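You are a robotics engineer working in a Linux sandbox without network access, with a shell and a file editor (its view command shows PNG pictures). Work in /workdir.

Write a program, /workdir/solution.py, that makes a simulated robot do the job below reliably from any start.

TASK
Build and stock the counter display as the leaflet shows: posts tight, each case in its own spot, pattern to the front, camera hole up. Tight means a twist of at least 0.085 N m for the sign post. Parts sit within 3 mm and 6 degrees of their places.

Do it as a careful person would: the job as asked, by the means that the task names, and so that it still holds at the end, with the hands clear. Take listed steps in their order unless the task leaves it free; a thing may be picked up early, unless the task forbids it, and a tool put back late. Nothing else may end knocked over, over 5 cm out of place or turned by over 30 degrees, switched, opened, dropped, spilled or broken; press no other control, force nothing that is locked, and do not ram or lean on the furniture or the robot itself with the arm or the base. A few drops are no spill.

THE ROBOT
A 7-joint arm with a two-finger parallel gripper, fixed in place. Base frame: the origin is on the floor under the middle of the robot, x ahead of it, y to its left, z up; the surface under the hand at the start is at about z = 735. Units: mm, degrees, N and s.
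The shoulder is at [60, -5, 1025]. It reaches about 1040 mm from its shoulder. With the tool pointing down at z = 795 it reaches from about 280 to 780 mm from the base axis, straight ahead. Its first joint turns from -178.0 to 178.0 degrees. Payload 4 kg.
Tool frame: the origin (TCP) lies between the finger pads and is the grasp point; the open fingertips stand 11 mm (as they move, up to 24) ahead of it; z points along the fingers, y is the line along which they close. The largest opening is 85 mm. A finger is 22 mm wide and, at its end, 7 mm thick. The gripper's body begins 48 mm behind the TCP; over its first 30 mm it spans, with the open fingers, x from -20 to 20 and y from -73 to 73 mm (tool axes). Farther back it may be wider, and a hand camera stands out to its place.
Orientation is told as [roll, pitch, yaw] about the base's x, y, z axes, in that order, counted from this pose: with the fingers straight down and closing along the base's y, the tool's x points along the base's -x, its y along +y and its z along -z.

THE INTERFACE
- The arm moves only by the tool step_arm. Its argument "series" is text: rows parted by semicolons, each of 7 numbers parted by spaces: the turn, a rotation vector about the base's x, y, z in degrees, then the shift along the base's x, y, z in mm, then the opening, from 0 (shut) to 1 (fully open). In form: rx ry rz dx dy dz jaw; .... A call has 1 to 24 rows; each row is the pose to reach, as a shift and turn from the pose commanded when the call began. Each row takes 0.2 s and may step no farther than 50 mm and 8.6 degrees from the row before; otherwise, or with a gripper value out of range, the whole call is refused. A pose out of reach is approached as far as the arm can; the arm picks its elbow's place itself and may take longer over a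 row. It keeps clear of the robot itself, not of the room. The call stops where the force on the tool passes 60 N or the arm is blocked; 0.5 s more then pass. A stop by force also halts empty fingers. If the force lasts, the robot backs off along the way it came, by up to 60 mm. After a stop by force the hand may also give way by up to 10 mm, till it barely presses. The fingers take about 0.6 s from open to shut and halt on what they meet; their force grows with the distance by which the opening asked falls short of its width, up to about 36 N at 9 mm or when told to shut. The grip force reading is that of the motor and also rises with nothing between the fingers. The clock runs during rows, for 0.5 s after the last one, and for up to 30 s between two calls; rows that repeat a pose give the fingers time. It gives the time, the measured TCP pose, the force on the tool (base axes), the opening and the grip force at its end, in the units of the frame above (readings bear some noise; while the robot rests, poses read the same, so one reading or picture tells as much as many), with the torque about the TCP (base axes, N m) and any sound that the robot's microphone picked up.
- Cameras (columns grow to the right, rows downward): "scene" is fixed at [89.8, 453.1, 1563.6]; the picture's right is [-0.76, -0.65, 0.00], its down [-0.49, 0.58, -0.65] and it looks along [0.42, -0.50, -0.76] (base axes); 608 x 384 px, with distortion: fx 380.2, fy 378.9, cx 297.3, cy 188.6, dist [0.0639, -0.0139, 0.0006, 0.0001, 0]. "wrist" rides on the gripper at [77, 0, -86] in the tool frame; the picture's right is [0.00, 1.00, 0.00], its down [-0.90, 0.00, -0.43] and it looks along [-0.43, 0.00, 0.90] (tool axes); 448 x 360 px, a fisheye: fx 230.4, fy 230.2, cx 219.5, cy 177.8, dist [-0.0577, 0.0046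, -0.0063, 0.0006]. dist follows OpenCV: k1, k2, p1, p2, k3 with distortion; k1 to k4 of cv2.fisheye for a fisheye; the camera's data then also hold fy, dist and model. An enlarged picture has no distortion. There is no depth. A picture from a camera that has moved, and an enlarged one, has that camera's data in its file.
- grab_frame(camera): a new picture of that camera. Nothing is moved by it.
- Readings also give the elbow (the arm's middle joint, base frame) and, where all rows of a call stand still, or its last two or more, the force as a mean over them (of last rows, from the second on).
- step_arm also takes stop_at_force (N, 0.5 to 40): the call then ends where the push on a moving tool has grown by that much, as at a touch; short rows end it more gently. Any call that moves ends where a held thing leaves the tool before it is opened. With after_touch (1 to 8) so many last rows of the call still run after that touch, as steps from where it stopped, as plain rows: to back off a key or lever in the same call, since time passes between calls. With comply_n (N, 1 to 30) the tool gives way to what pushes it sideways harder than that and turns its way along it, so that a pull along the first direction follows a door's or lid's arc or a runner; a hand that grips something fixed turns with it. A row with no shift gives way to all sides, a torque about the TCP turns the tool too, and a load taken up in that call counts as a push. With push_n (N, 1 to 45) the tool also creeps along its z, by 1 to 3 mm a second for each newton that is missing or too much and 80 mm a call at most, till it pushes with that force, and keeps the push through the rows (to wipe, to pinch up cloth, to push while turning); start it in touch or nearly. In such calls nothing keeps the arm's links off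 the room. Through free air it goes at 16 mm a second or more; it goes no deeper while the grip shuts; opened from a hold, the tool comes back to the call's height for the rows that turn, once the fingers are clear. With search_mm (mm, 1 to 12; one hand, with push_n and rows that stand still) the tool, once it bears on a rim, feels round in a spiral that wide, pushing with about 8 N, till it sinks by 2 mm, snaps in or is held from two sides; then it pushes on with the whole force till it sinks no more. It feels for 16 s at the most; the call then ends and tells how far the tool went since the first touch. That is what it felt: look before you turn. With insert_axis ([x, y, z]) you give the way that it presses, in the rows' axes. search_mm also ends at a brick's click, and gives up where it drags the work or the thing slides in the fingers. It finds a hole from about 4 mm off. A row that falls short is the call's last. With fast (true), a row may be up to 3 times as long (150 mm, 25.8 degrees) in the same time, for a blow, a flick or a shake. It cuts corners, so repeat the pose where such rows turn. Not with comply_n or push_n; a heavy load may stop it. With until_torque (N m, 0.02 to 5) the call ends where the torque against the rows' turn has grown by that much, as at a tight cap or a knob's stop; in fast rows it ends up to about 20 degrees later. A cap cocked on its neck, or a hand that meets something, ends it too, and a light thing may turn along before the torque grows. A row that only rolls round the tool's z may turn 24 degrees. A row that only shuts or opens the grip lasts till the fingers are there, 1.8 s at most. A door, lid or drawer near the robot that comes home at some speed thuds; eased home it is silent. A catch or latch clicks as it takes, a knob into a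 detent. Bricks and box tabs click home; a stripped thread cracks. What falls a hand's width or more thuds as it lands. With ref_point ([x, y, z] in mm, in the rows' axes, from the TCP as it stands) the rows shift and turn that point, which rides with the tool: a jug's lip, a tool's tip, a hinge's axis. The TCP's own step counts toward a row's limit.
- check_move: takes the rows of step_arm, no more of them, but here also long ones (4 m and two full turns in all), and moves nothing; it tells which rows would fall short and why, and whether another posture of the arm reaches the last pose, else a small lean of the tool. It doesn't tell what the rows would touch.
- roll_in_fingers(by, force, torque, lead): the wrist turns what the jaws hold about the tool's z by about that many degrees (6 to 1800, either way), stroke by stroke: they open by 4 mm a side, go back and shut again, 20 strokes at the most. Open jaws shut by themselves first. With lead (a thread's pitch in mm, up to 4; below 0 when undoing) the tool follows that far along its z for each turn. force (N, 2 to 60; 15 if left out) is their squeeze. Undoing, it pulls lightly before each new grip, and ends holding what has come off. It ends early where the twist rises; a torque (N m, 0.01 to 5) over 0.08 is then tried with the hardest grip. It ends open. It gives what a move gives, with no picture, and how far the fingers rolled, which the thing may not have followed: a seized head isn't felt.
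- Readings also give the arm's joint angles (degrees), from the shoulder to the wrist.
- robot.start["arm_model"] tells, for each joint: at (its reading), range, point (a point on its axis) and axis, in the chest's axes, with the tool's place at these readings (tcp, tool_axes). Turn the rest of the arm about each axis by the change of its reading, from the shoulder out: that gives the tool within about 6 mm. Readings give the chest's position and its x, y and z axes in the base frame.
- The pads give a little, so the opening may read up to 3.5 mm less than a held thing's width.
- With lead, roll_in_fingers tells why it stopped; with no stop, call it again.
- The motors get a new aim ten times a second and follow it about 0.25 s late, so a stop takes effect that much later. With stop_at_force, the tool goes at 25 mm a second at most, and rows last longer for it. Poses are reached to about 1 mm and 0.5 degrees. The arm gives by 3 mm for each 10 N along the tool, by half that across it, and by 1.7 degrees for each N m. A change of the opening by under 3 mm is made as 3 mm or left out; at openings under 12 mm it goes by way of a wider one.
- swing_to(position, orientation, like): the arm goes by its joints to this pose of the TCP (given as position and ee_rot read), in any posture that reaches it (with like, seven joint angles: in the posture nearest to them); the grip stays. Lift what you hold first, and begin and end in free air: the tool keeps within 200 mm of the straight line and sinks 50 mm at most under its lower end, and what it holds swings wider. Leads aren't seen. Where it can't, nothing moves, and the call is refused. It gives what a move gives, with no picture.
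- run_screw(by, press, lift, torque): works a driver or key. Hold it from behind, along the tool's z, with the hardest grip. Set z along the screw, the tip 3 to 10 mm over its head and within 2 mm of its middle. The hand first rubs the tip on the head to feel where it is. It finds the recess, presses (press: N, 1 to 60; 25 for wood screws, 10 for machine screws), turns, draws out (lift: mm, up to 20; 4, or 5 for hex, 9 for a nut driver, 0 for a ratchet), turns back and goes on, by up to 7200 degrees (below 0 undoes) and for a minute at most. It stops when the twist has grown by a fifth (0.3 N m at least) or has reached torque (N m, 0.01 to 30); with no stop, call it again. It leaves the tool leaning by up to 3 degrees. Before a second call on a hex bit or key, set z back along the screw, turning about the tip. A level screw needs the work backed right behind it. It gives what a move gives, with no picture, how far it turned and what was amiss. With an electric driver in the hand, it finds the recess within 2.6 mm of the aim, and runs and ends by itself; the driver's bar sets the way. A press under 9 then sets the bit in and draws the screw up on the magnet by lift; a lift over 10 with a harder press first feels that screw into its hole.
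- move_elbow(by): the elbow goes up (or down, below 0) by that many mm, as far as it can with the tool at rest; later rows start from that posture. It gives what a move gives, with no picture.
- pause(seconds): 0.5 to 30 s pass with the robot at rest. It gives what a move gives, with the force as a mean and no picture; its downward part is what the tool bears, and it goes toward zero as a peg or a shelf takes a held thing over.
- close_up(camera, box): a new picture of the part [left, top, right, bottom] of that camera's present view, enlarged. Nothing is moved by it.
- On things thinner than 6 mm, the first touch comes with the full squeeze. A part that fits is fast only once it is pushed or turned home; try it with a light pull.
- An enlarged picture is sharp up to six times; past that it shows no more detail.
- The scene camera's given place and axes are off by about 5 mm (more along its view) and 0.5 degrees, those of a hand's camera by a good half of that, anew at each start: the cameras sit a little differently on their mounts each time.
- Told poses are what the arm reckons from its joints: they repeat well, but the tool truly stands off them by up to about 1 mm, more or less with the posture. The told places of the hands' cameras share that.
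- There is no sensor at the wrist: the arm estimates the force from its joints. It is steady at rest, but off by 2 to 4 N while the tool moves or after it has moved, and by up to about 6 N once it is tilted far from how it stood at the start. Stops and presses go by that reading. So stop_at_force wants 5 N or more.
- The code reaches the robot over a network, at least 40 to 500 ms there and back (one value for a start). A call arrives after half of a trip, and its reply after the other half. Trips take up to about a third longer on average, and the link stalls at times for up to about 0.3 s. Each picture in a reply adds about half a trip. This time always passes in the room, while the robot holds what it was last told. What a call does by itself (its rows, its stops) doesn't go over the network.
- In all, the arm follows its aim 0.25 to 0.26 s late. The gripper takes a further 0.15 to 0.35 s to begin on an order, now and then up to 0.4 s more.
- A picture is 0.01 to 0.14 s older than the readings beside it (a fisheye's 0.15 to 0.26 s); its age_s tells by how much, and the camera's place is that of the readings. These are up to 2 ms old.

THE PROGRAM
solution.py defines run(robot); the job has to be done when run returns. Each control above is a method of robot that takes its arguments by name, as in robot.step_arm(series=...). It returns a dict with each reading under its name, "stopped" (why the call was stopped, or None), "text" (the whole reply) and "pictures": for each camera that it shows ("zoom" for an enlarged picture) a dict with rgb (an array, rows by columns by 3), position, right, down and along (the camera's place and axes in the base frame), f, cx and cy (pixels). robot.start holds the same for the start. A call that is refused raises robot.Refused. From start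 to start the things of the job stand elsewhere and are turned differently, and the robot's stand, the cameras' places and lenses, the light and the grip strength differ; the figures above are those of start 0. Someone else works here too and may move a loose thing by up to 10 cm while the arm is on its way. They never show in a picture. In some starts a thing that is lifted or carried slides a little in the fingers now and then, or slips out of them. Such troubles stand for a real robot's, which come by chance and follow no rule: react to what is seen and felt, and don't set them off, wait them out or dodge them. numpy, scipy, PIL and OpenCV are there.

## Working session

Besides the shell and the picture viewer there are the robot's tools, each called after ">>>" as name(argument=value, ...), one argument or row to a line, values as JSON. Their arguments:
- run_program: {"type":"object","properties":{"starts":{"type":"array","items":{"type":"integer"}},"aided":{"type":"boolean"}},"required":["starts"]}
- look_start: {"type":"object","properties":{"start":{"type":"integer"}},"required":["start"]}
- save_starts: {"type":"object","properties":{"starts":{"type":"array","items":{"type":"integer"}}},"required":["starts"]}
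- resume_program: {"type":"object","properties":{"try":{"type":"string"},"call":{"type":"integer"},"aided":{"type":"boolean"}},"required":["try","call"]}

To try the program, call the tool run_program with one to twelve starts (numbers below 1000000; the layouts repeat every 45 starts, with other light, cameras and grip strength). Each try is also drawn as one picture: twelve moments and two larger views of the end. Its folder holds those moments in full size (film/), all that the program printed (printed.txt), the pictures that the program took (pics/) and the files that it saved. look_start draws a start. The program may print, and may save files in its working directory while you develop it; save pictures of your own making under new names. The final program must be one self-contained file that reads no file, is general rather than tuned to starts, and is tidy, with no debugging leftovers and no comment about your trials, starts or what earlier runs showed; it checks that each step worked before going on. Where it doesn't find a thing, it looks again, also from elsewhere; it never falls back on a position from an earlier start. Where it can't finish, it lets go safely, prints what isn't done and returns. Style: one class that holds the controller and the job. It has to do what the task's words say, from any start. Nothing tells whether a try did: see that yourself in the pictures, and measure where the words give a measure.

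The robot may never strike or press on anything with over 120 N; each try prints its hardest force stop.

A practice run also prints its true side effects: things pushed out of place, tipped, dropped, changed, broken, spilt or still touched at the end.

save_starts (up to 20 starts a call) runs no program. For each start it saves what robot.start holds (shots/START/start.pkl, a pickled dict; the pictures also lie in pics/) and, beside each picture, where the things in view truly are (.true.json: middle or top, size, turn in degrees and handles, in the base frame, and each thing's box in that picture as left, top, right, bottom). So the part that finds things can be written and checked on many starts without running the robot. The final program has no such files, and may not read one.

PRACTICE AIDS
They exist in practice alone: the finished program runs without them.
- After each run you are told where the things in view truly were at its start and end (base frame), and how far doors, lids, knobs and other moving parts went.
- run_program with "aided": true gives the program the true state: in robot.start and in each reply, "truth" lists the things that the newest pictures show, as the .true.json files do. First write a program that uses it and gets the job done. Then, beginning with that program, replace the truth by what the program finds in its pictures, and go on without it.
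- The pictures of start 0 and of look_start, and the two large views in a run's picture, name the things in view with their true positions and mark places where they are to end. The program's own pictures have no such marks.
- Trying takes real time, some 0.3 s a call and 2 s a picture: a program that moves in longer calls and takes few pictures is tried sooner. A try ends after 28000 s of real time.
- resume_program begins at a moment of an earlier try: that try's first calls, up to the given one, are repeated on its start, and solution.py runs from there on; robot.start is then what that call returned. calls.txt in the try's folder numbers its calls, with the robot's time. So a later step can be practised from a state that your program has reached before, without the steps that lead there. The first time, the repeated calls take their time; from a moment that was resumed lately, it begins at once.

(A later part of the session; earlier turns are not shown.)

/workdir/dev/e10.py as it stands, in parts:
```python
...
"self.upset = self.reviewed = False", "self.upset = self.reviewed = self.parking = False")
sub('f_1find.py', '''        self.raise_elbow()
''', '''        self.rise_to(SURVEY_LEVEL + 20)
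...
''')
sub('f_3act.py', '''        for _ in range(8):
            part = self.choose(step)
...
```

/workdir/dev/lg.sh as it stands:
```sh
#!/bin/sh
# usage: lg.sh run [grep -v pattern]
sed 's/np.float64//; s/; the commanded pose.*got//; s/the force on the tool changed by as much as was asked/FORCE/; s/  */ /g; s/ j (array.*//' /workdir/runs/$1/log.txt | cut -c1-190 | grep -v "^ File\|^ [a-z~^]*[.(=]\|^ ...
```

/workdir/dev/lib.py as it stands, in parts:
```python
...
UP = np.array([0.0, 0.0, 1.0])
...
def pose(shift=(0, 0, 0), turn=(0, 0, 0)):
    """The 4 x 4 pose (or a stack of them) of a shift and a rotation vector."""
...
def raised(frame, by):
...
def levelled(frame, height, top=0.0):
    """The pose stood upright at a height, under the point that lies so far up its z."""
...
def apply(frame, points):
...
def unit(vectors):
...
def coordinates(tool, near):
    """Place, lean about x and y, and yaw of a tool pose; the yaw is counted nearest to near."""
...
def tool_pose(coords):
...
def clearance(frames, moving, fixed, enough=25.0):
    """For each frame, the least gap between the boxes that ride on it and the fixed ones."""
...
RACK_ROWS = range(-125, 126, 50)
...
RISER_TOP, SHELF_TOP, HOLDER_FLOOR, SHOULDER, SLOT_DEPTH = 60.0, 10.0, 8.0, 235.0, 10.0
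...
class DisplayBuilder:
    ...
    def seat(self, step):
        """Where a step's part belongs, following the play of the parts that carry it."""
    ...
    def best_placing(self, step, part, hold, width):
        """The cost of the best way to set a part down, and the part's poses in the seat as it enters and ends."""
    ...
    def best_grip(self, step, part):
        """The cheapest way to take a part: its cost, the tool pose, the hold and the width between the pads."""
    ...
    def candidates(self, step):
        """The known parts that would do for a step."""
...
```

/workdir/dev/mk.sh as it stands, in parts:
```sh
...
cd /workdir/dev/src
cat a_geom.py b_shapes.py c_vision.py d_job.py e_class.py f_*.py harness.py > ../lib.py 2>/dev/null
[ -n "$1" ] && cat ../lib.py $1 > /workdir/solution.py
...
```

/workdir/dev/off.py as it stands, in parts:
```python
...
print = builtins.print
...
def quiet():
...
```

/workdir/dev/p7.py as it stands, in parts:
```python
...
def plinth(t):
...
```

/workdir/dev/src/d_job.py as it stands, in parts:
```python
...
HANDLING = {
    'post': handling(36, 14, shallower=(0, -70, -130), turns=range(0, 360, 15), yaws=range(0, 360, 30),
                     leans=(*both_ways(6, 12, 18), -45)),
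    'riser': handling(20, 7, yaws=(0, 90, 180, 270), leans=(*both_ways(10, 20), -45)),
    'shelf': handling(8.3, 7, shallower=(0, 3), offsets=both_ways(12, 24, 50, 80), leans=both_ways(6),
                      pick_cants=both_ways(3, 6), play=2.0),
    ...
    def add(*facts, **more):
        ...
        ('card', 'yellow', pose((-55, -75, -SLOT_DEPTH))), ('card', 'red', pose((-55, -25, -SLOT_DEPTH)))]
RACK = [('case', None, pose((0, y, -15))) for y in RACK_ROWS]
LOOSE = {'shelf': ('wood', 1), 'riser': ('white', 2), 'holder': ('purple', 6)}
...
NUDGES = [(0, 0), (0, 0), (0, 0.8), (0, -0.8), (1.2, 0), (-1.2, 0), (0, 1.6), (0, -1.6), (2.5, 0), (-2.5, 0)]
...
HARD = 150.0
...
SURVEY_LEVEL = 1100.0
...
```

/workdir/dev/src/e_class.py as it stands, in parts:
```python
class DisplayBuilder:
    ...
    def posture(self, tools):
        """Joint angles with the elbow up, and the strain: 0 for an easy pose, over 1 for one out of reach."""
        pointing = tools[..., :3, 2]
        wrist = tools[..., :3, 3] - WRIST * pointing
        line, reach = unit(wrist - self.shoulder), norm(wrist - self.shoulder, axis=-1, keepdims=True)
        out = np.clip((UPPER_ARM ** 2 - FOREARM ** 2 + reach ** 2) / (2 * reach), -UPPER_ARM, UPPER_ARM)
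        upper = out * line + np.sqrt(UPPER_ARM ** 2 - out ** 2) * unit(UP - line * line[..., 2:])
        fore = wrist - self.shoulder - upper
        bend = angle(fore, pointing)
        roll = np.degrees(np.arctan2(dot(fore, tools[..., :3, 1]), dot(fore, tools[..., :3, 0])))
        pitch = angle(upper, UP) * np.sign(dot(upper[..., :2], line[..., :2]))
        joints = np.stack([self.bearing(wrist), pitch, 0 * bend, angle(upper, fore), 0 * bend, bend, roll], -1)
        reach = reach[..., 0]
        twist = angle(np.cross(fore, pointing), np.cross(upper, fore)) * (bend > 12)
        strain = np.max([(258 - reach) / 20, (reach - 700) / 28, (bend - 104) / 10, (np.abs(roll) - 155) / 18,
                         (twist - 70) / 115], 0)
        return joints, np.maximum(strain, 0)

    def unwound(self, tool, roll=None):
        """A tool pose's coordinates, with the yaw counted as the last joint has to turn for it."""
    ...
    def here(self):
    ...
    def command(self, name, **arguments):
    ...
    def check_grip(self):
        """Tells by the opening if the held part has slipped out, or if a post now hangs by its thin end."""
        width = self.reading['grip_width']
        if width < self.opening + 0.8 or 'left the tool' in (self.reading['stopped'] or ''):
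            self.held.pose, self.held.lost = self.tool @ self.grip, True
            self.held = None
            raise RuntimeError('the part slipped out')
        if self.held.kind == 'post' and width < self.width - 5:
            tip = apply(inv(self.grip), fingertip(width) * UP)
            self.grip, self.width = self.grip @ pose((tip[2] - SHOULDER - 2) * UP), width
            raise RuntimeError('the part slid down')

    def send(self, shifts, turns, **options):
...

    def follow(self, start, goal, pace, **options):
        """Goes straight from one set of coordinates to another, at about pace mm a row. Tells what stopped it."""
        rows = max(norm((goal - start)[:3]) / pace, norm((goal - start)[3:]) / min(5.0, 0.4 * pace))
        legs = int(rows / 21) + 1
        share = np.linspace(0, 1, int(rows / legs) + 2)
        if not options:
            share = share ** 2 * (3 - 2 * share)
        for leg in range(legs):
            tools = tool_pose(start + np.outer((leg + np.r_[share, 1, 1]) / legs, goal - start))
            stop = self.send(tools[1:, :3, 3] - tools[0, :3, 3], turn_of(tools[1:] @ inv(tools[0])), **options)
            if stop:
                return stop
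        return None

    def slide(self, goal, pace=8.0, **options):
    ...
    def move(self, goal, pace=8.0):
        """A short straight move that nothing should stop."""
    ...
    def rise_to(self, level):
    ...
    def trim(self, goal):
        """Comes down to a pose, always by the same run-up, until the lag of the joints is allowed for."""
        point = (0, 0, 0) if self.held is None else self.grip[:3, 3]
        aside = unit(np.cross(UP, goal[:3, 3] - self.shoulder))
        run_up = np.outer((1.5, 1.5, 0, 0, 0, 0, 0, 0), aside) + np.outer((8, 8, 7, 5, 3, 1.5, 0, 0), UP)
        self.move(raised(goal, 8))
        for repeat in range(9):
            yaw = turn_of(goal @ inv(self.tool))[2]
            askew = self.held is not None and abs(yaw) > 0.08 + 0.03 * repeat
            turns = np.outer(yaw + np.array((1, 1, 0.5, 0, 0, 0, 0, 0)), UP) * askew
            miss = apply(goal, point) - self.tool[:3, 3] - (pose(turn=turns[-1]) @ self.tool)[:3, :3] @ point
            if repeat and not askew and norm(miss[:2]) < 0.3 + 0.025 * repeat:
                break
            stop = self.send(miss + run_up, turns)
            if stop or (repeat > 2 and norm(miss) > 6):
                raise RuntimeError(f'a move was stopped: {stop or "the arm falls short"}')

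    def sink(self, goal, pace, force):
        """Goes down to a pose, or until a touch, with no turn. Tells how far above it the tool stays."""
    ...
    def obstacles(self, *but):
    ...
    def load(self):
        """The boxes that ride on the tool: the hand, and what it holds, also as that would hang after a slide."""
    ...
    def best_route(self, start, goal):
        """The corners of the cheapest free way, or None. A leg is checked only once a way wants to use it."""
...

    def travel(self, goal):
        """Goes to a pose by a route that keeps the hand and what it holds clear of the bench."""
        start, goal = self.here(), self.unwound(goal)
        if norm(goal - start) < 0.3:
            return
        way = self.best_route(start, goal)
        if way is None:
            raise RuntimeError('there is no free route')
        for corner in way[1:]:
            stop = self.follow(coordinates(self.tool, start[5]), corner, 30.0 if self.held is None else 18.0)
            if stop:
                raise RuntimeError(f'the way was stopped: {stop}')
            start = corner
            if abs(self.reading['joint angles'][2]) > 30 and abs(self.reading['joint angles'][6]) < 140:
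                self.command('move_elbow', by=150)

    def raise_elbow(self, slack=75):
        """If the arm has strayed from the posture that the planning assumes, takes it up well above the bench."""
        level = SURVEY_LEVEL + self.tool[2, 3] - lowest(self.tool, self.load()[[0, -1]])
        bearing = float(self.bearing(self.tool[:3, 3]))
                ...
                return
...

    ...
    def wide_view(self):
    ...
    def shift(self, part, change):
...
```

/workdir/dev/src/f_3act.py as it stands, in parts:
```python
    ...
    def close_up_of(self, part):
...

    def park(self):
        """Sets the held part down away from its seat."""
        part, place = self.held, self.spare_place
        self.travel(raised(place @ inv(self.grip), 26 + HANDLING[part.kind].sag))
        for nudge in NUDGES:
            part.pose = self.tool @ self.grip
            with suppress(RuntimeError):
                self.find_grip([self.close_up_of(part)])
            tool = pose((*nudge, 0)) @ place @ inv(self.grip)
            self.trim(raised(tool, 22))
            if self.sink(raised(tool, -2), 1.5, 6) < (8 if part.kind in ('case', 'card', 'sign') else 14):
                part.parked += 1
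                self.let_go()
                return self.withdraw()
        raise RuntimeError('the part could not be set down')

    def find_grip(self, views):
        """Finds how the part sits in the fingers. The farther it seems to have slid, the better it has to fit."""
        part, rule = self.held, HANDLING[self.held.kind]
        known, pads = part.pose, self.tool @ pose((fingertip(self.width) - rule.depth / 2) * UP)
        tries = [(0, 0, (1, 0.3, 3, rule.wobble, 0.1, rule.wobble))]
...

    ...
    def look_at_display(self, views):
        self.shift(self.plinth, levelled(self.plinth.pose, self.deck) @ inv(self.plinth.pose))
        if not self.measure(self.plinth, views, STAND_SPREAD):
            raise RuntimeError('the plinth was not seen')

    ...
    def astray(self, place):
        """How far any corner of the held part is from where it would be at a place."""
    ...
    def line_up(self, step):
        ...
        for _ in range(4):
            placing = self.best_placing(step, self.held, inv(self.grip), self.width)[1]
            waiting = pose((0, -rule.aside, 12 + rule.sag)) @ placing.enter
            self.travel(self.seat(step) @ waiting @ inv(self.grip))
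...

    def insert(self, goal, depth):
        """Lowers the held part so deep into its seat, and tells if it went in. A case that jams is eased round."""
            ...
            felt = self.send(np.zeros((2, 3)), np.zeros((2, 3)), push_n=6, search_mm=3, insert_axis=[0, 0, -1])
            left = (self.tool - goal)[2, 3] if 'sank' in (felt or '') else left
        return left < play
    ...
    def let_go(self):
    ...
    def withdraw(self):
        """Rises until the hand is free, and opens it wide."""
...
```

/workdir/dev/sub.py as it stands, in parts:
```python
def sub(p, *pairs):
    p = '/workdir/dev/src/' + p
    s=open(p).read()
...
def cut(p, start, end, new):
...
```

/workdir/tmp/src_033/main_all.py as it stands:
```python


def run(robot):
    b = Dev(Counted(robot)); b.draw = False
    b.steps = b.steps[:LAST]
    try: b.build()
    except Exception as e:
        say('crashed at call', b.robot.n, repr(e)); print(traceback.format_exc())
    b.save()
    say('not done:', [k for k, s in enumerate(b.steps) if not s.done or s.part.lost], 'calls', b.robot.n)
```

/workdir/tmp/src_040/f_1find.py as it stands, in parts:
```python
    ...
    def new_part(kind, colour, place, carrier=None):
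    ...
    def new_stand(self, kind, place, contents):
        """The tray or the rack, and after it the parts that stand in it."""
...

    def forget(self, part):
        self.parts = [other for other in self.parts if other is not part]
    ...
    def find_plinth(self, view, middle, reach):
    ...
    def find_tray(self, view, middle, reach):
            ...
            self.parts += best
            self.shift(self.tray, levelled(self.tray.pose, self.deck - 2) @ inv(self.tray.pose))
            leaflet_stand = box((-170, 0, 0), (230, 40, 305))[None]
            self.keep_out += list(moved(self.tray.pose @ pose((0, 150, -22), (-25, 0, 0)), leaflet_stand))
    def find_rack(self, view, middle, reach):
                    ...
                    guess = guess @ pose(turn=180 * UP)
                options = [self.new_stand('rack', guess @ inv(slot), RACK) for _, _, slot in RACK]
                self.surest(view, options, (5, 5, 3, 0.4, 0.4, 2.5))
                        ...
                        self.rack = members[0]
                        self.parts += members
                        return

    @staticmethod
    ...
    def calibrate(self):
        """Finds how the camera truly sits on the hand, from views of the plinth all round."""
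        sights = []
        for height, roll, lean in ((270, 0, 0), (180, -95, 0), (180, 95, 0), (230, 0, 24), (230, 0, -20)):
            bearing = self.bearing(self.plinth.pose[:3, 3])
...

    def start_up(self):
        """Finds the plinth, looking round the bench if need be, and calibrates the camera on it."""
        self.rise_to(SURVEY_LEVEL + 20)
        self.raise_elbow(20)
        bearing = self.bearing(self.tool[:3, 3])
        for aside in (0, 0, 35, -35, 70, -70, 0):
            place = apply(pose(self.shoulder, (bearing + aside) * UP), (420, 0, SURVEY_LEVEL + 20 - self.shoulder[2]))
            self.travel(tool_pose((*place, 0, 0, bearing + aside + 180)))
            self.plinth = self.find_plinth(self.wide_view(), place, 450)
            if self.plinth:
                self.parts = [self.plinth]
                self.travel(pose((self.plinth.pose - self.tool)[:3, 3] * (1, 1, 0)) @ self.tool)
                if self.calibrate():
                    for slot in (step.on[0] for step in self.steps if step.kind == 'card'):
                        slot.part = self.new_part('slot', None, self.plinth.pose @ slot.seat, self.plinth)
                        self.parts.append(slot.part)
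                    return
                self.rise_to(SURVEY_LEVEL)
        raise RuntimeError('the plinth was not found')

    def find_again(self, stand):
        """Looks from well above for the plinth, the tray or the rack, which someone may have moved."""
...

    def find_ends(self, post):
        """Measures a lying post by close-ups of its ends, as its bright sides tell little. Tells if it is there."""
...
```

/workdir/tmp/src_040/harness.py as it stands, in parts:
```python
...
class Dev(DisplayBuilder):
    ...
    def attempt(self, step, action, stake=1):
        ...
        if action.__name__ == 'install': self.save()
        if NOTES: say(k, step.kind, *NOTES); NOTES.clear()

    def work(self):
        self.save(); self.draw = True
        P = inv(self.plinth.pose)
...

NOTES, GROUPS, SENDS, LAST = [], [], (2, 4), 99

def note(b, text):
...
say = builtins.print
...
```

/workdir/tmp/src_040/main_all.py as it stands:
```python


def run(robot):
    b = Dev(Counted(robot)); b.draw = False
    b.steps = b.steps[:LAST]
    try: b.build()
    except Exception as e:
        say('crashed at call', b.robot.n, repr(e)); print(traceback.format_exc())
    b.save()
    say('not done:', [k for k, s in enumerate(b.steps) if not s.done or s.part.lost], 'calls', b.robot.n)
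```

```bash
cd /workdir/dev; cat > /tmp/e1.py <<'EOF'
import sys; sys.path.insert(0,'/workdir/dev')
from sub import *
sub('d_job.py', "RACK = [('case', None, pose((0, y, -15))) for y in RACK_ROWS]",
 "# The cases lean a little to the front in their rack.\nRACK = [('case', None, pose((0, y, -15), (2, 0, 0))) for y in RACK_ROWS]")
sub('f_1find.py', "options = [self.new_stand('rack', guess @ inv(slot), RACK) for _, _, slot in RACK]",
 "options = [self.new_stand('rack', guess @ pose((0, 5 - y, 15)), RACK) for y in RACK_ROWS]",
 """                        self.parts += members
                        return
""", """                        self.parts += members
                        return self.lay_level(self.rack, self.deck + 3)
""",
 "            self.shift(self.tray, levelled(self.tray.pose, self.deck - 2) @ inv(self.tray.pose))\n",
 "            self.lay_level(self.tray, self.deck - 2)\n",
 """    def forget(self, part):""", """    def lay_level(self, stand, height):
        self.shift(stand, levelled(stand.pose, height) @ inv(stand.pose))

    def forget(self, part):""")
sub('f_3act.py', "        self.shift(self.plinth, levelled(self.plinth.pose, self.deck) @ inv(self.plinth.pose))\n", "        self.lay_level(self.plinth, self.deck)\n",
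 "if 'sank' in (felt or '') else left", "if not felt or 'sank' in felt else left",
 """            placing = self.best_placing(step, self.held, inv(self.grip), self.width)[1]
""", """            cost, placing = self.best_placing(step, self.held, inv(self.grip), self.width)
            if cost > 3 * HARD:
                self.parking = True
                raise RuntimeError('the part cannot be fitted as it is held')
""")
cut('f_3act.py', "    def park(self):", "    def find_grip(", '''    def park(self):
        """Sets the held part down away from its seat, by touch."""
        part, place = self.held, self.spare_place
        waiting = raised(place, 26 + HANDLING[part.kind].sag)
        for nudge in NUDGES:
            self.travel(waiting @ inv(self.grip))
            part.pose = self.tool @ self.grip
            with suppress(RuntimeError):
                self.find_grip([self.close_up_of(part)])
            if self.astray(waiting) > 12:
                continue
            tool = pose((*nudge, 0)) @ place @ inv(self.grip)
            self.trim(raised(tool, 22))
            if self.sink(raised(tool, -14), 1.5, 6) < (20 if part.kind in ('case', 'card', 'sign') else 28):
                self.let_go()
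                part.pose, part.parked = place, part.parked + 1
                return self.withdraw()
        raise RuntimeError('the part could not be set down')

''')
sub('e_class.py', '''            self.grip, self.width = self.grip @ pose((tip[2] - SHOULDER - 2) * UP), width
''', '''            self.grip, self.width = self.grip @ pose((tip[2] - SHOULDER - 10) * UP), width
            self.spare_place, self.parking = levelled(self.tool @ self.grip, self.deck), True
            self.spare_place[:2, 3] = self.plinth.pose[:2, 3]
''',
'''        """Tells by the opening if the held part has slipped out, or if a post now hangs by its thin end."""
''', '''        """Tells by the opening if the held part has slipped out.

        A post that has slid down to its thin end is to be stood on the plinth and taken anew.
        """
''',
"stop = self.send(miss + run_up, turns)", "stop = self.send(miss + run_up, turns, stop_at_force=10)",
'''    def follow(self, start, goal, pace, **options):''', '''    def falls_short(self, coords):
        return norm(coordinates(self.tool, coords[5]) - coords) > 10

    def follow(self, start, goal, pace, **options):''',
'''            tools = tool_pose(start + np.outer((leg + np.r_[share, 1, 1]) / legs, goal - start))
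''', '''            coords = start + np.outer((leg + np.r_[share, 1, 1]) / legs, goal - start)
            tools = tool_pose(coords)
''', '''            if stop:
                return stop
        return None
''', '''            if stop or self.falls_short(coords[-1]):
                return stop
        return None
''')
cut('e_class.py', "    def travel(self, goal):", "    def raise_elbow(", '''    def drive(self, way):
        """Follows the corners of a route. Tells whether the arm could reach them all."""
        for start, corner in zip(way, way[1:]):
            stop = self.follow(coordinates(self.tool, start[5]), corner, 30.0 if self.held is None else 18.0)
            if stop:
                raise RuntimeError(f'the way was stopped: {stop}')
            if self.falls_short(corner):
                return False
            if abs(self.reading['joint angles'][2]) > 30 and abs(self.reading['joint angles'][6]) < 140:
                self.command('move_elbow', by=150)
        return True

    def travel(self, goal):
        """Goes to a pose by a route that keeps the hand and what it holds clear of the bench.

        Where the elbow comes up against the robot's body, the hand goes outward a little so that it can rise.
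        """
        for _ in range(3):
            start, end = self.here(), self.unwound(goal)
            way = [] if norm(end - start) < 0.3 else self.best_route(start, end)
            if way is None:
                raise RuntimeError('there is no free route')
            if self.drive(way):
                return
            outward = pose(25 * unit((self.tool[:3, 3] - self.shoulder) * (1, 1, 0))) @ self.tool
            if clearance(outward[None], self.load(), self.obstacles(self.held))[0] > 4:
                self.move(outward)
            self.command('move_elbow', by=150)
        raise RuntimeError('the arm falls short')

''')
cut('f_1find.py', "    def start_up(self):", "    def find_again(", '''    def start_up(self):
        """Finds the plinth, looking round the bench if need be, and calibrates the camera on it."""
        bearing = self.bearing(self.tool[:3, 3])
        for aside in (0, 0, 35, -35, 70, -70, 0):
            place = apply(pose(self.shoulder, (bearing + aside) * UP), (420, 0, SURVEY_LEVEL + 20 - self.shoulder[2]))
            with suppress(RuntimeError):
                self.rise_to(SURVEY_LEVEL + 20)
                self.raise_elbow(20)
                self.travel(tool_pose((*place, 0, 0, bearing + aside + 180)))
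                self.plinth = self.find_plinth(self.wide_view(), place, 450)
                if self.plinth and self.calibrate():
                    for slot in (step.on[0] for step in self.steps if step.kind == 'card'):
                        slot.part = self.new_part('slot', None, self.plinth.pose @ slot.seat, self.plinth)
                        self.parts.append(slot.part)
                    return
        raise RuntimeError('the plinth was not found')

''')
sub('f_1find.py', '''        sights = []
        for height, roll''', '''        self.parts, sights = [self.plinth], []
        self.travel(pose((self.plinth.pose - self.tool)[:3, 3] * (1, 1, 0)) @ self.tool)
        for height, roll''')
sub('harness.py', "if NOTES: say(k, step.kind, *NOTES); NOTES.clear()", """if NOTES:
            SAID.append(1)
            if len(SAID) < 14: say(k, step.kind, *NOTES[:7])
            NOTES.clear()""", "NOTES, GROUPS, SENDS, LAST = [], [], (2, 4), 99", "NOTES, GROUPS, SENDS, LAST, SAID = [], [], (2, 4), 99, []",
"    def find_ends(self, post):", """    def drive(self, way):
        ok = super().drive(way)
        if not ok: note(self, 'SHORT %s' % self.reading['joint angles'])
        return ok

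    def find_ends(self, post):""")
EOF
python /tmp/e1.py; ./mk.sh main_all.py; head -8 /workdir/runs/040_start53/moves.txt | cut -c1-220; ./lg.sh 040_start59 | grep -n "take \|===\|NOTE\|stopped" | tail -40; cat t37.py
```

```text
1 step_arm 1.3 [-12.7, 376.2, 1064.3] [0.2, -0.1, 0.0] [0.2, -1.2, -0.4] 85.1 [92.1, 10.7, -10.8, 91.4, 2.2, 77.9, 76.9] -0.000 -0.000 -0.000 0.000 0.000 66.200 1.000 5
2 step_arm 2.3 [-13.0, 376.0, 1065.3] [0.2, -0.1, -0.5] [0.6, -1.4, -0.7] 85.1 [92.1, 10.7, -10.7, 91.3, 2.1, 78.1, 76.5] -0.098 0.222 -79.045 -7.016 36.246 55.700 1.000 18
3 grab_frame None None None None None None  1
4 step_arm 4.8 [49.6, 381.7, 1065.1] [0.2, 0.0, -0.5] [-1.8, -0.8, 1.4] 85.1 [98.0, 9.9, 8.1, 92.1, -1.4, 78.0, 89.8] 0.000 0.000 0.000 418.062 35.439 0.000 1.000 16
5 step_arm 8.4 [226.9, 396.2, 1046.3] [-0.1, 0.1, -65.1] [-1.6, 0.6, -0.1] 85.1 [88.0, 18.0, 29.3, 86.8, -9.0, 77.6, 56.9] -0.088 0.170 -64.742 177.731 14.870 -18.337 1.000 15
6 step_arm 12.1 [404.7, 411.5, 1027.9] [0.1, -0.2, -129.8] [-1.4, 2.0, -0.4] 85.1 [72.4, 36.4, 44.4, 66.4, -24.5, 86.3, 17.8] -0.089 0.057 -64.742 177.731 14.870 -18.337 1.000 15
7 move_elbow 13.8 [404.5, 411.6, 1028.6] [0.1, -0.1, -129.8] [0.4, 0.3, 0.3] 85.1 [61.6, 33.0, 22.0, 65.8, -11.8, 83.3, 8.8]  1
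8 close_up None None None None None None  1
1254: NOTE found [-351. -177. 136.] up [ 0.08 -0.07 -0.99]
1255:=== step 19 card red check
1259:=== step 18 card yellow check
1263:=== step 17 case green check
1267:=== step 14 case yellow check
1271:=== step 13 case orange check
1276:=== step 12 case teal check
1281:=== step 11 sign purple check
1285:=== step 8 holder purple check
1290:=== step 15 case white install
1292:=== step 15 case white track_down
1293: NOTE found [-127. -25. 97.] up [-0.83 0.28 -0.48]
1294:=== step 19 card red check
1298:=== step 18 card yellow check
1302:=== step 17 case green check
1306:=== step 14 case yellow check
1310:=== step 13 case orange check
1314:=== step 12 case teal check
1319:=== step 11 sign purple check
1323:=== step 8 holder purple check
1328:=== step 15 case white install
1330:=== step 15 case white track_down
1331: NOTE found [-313. 55. 6.] up [-0.17 -0.99 0.01]
1332:=== step 19 card red check
1336:=== step 18 card yellow check
1340:=== step 17 case green check
1344:=== step 14 case yellow check
1348:=== step 13 case orange check
1352:=== step 12 case teal check
1356:=== step 11 sign purple check
1360:=== step 8 holder purple check
1365:=== step 15 case white install
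1367:=== step 19 card red check
1371:=== step 18 card yellow check
1375:=== step 17 case green check
1379:=== step 14 case yellow check
1383:=== step 13 case orange check
1387:=== step 12 case teal check
1391:=== step 11 sign purple check
1395:=== step 8 holder purple check
from off import *
quiet()
for a in sys.argv[1:]:
    run,call=a.split(':'); b=last_state(run,int(call)); b.misses=[]
    step=next(s for s in b.steps if not s.done); part=step.part; part.lost=False; part.carrier=None; b.settle(part)
    p=b.best_grip(step,part)
    print(a,part.kind,(inv(b.plinth.pose)@part.pose)[:3,3].round(),(inv(b.plinth.pose)@part.pose)[:3,2].round(2),'cost %.0f'%p.cost,p.parks,p.hold[:3,3].round(),p.hold[:3,2].round(2))
    if p.parks:
        part.pose=p.end@inv(p.hold); part.parked=1; print('  parked',(inv(b.plinth.pose)@part.pose)[:3,3].round(),part.pose[2,:3].round(2)); p=b.best_grip(step,part); print('  then %.0f'%p.cost,p.parks,p.hold[:3,3].round(),p.hold[:3,2].round(2))
```

```bash
cd /workdir/dev; grep -n "falls_short\|lay_level\|stop_at_force=10\|cannot be fitted as" src/*.py | cut -c1-150; ./lg.sh 040_start59 | grep -n "take \|NOTE\|stopped" | sed -n 1,45p | cut -c1-200
```

```text
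src/e_class.py:91:    def falls_short(self, coords):
src/e_class.py:105:            if stop or self.falls_short(coords[-1]):
src/e_class.py:137:            stop = self.send(miss + run_up, turns, stop_at_force=10)
src/e_class.py:219:            if self.falls_short(corner):
src/f_1find.py:13:    def lay_level(self, stand, height):
src/f_1find.py:47:            self.lay_level(self.tray, self.deck - 2)
src/f_1find.py:63:                        return self.lay_level(self.rack, self.deck + 3)
src/f_3act.py:160:        self.lay_level(self.plinth, self.deck)
src/f_3act.py:183:                raise RuntimeError('the part cannot be fitted as it is held')
94: take post None hold [ -1.28 -2.22 224.5 5.2 -3. -120. ] cost 2.0 tool [ 677.89 175.16 980.23 1.61 -5.8 -165.02]
102: [52] step_arm stopped: stopped in row 15: FORCE [469.3, 386.9, 985.8] [0.5, 0.3, 1.5]
107: [57] roll_in_fingers stopped: the twist at the wrist rose to the torque asked for [470.1, 390.2, 981.6] [-1.7, 0.5, 0.7]
114: take post None hold [ -4.41 -2.55 225.24 6. -10.39 -150. ] cost 2.7 tool [717.99 135.23 980.82 -3.09 -11.49 164.94]
122: [83] step_arm stopped: stopped in row 14: FORCE [587.2, 264.6, 986.7] [3.2, -0.7, 0.5]
127: [88] roll_in_fingers stopped: the twist at the wrist rose to the torque asked for [591.7, 269.9, 982.0] [0.2, 1.1, -0.3]
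136: take riser white hold [-0. 0. 61.84 0. -0. 90. ] cost 0.3 tool [523.43 -34.95 802.17 0. -0. 110.54]
152: take riser white hold [ 0. 0. 64.41 0. -0. 180. ] cost 0.2 tool [ 582.72 -59.09 805.23 0. -0. -116.2 ]
168: take shelf wood hold [ 2.28 0. 24.57 -0. 6. 0. ] cost 1.5 tool [368.35 171.86 764.91 -4.24 -4.24 134.97]
188: take holder purple hold [ 17.84 0. 32.1 0. 14. 180. ] cost 10.7 tool [558.19 468.42 765.74 -4.54 -13.24 -18.94]
208: take holder purple hold [ 2.94 0. 31.31 0. 7. 0. ] cost 8.5 tool [364.95 508.35 771.6 -4.96 -4.94 134.86]
218: [261] step_arm stopped: stopped in row 7: FORCE [499.8, 303.2, 865.4] [-0.7, 0.2, -0.1]
219: NOTE caught 6
239: take holder purple hold [-14.94 0. 31.31 -0. -7. 0. ] cost 16.2 tool [306.74 424.6 771.99 4.94 4.96 135.06]
259: take holder purple hold [-0. 0. 30.15 0. -0. -0. ] cost 44.6 tool [260.71 400.26 770.65 0. -0. 135.08]
279: take holder purple hold [-24. 0. 30.15 0. -0. 0. ] cost 70.8 tool [213.05 315.74 771.19 0. -0. 131.54]
295: take holder purple hold [-0. 0. 37.15 0. -0. 0. ] cost 44.0 tool [226.1 365.4 777.53 0. -0. 136.24]
311: take sign purple hold [ 0. 0. 52.41 0. 0. 0. ] cost 0.2 tool [ 737.55 34.73 807.86 0.15 0.13 -134.94]
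328: take case teal hold [-33. -0. 151.5 0. -0. -0. ] cost 4.7 tool [174.4 552.07 900.69 1.66 -1.54 -44.98]
347: take case orange hold [ 30.01 0. 152.66 -0. -7. 180. ] cost 16.4 tool [112.54 400.73 897.79 -3.72 -6.09 134.83]
353: NOTE slid [-3.7 -0.5 -1.4 0.3 1.1 1.1]
370: take case yellow hold [ 33. 0. 151.5 -0. -0. 180. ] cost 4.7 tool [257.97 538.15 901.63 1.24 -1.13 134.9 ]
380: [566] step_arm stopped: stopped in row 11: FORCE [603.8, 196.9, 1004.3] [-0.8, -0.1, 1.1]
381: NOTE caught 13
383: NOTE search>-0
400: take case white hold [-41.78 0. 153.81 0. -21. 0. ] cost 8.9 tool [ 97.95 486.49 900.88 -13.38 -16.21 -45.02]
419: take case blue hold [ 33. 0. 151.5 -0. 0. 180. ] cost 10.9 tool [294.81 572.19 903.62 1.48 -1.36 134.99]
425: NOTE slid [-2.5 -0.3 -3.4 -0. -0.4 0.5]
430: [653] step_arm stopped: stopped in row 18: FORCE [480.5, 216.0, 925.3] [0.2, -0.5, 1.6]
431: NOTE caught 4
433: NOTE search>1
452: NOTE found [ -0. -36. 7.] up [0. 0.44 0.9 ]
454: [676] step_arm stopped: stopped in row 11: FORCE [296.6, 570.2, 920.9] [0.8, 0.4, -1.1]
455: NOTE caught 15
458: [682] step_arm stopped: stopped in row 12: FORCE [296.0, 571.5, 918.8] [-0.7, -0.4, 0.6]
459: NOTE caught 13
462: [686] step_arm stopped: stopped in row 11: FORCE [296.5, 570.7, 921.3] [0.5, 0.5, -0.4]
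463: NOTE caught 15
466: [692] step_arm stopped: stopped in row 12: FORCE [296.2, 570.4, 918.5] [-0.3, -0.7, 0.7]
467: NOTE caught 13
470: [698] step_arm stopped: stopped in row 12: FORCE [296.9, 570.2, 918.8] [-0.7, 1.5, 0.1]
471: NOTE caught 13
517: NOTE swing [91.9, -129.5, 130.2, -86.2]
544: take holder purple hold [ 2.94 0. 38.31 0. 7. -0. ] cost 53.8 tool [443.74 241.99 798.53 23.75 -15.56 -47.16]
556: NOTE swing [78.1, -137.9, 108.6, -111.4]
```

```bash
cd /workdir/dev; cat > /tmp/e2.py <<'EOF'
import sys; sys.path.insert(0,'/workdir/dev')
from sub import *
sub('e_class.py', "(twist - 70) / 115], 0)", "(twist - 70) / 115, (20 - bend) / 26], 0)")
EOF
cat > t42.py <<'EOF'
from off import *
quiet()
for run in sys.argv[1:]:
    fs=sorted(glob.glob(f'/workdir/runs/{run}/st/*.pkl'),key=lambda f:int(os.path.basename(f)[:-4]))
    seen=set(); out=[]
    for f in fs:
        b=load(f); b.misses=[]
        k=next((k for k,s in enumerate(b.steps) if not s.done),None)
        if k not in (18,19) or k in seen: continue
        seen.add(k); step=b.steps[k]; part=b.candidates(step)[0]
        p=b.best_grip(step,part)
        t=b.seat(step)@p.end.end@p.hold
        out.append('%d cost %.0f hold %s bend %.0f/%.0f'%(k,p.cost,coordinates(p.hold,0)[3:].round(),b.posture(p.tool)[0][5],b.posture(t)[0][5]))
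    print(run,*out)
EOF
R=$(cd ../runs; ls -d 039_start* 038_start1? 040_start55 040_start47 040_start63 2>/dev/null| head -14); python t42.py $R; python /tmp/e2.py; ./mk.sh main_all.py; echo; python t42.py $R
```

```text
038_start16
038_start17
038_start18
039_start0
039_start2
040_start47 18 cost 5 hold [22. -0. 90.] bend 17/5 19 cost 5 hold [17. -0. 90.] bend 26/12
040_start55 18 cost 8 hold [22. -0. 90.] bend 22/5 19 cost 5 hold [17. -0. 90.] bend 31/14
040_start63

038_start16
038_start17
038_start18
039_start0
039_start2
040_start47 18 cost 7 hold [17. -0. 90.] bend 22/11 19 cost 7 hold [17. -0. 90.] bend 26/12
040_start55 18 cost 9 hold [17. -0. 90.] bend 27/11 19 cost 6 hold [17. -0. 90.] bend 31/14
040_start63
```

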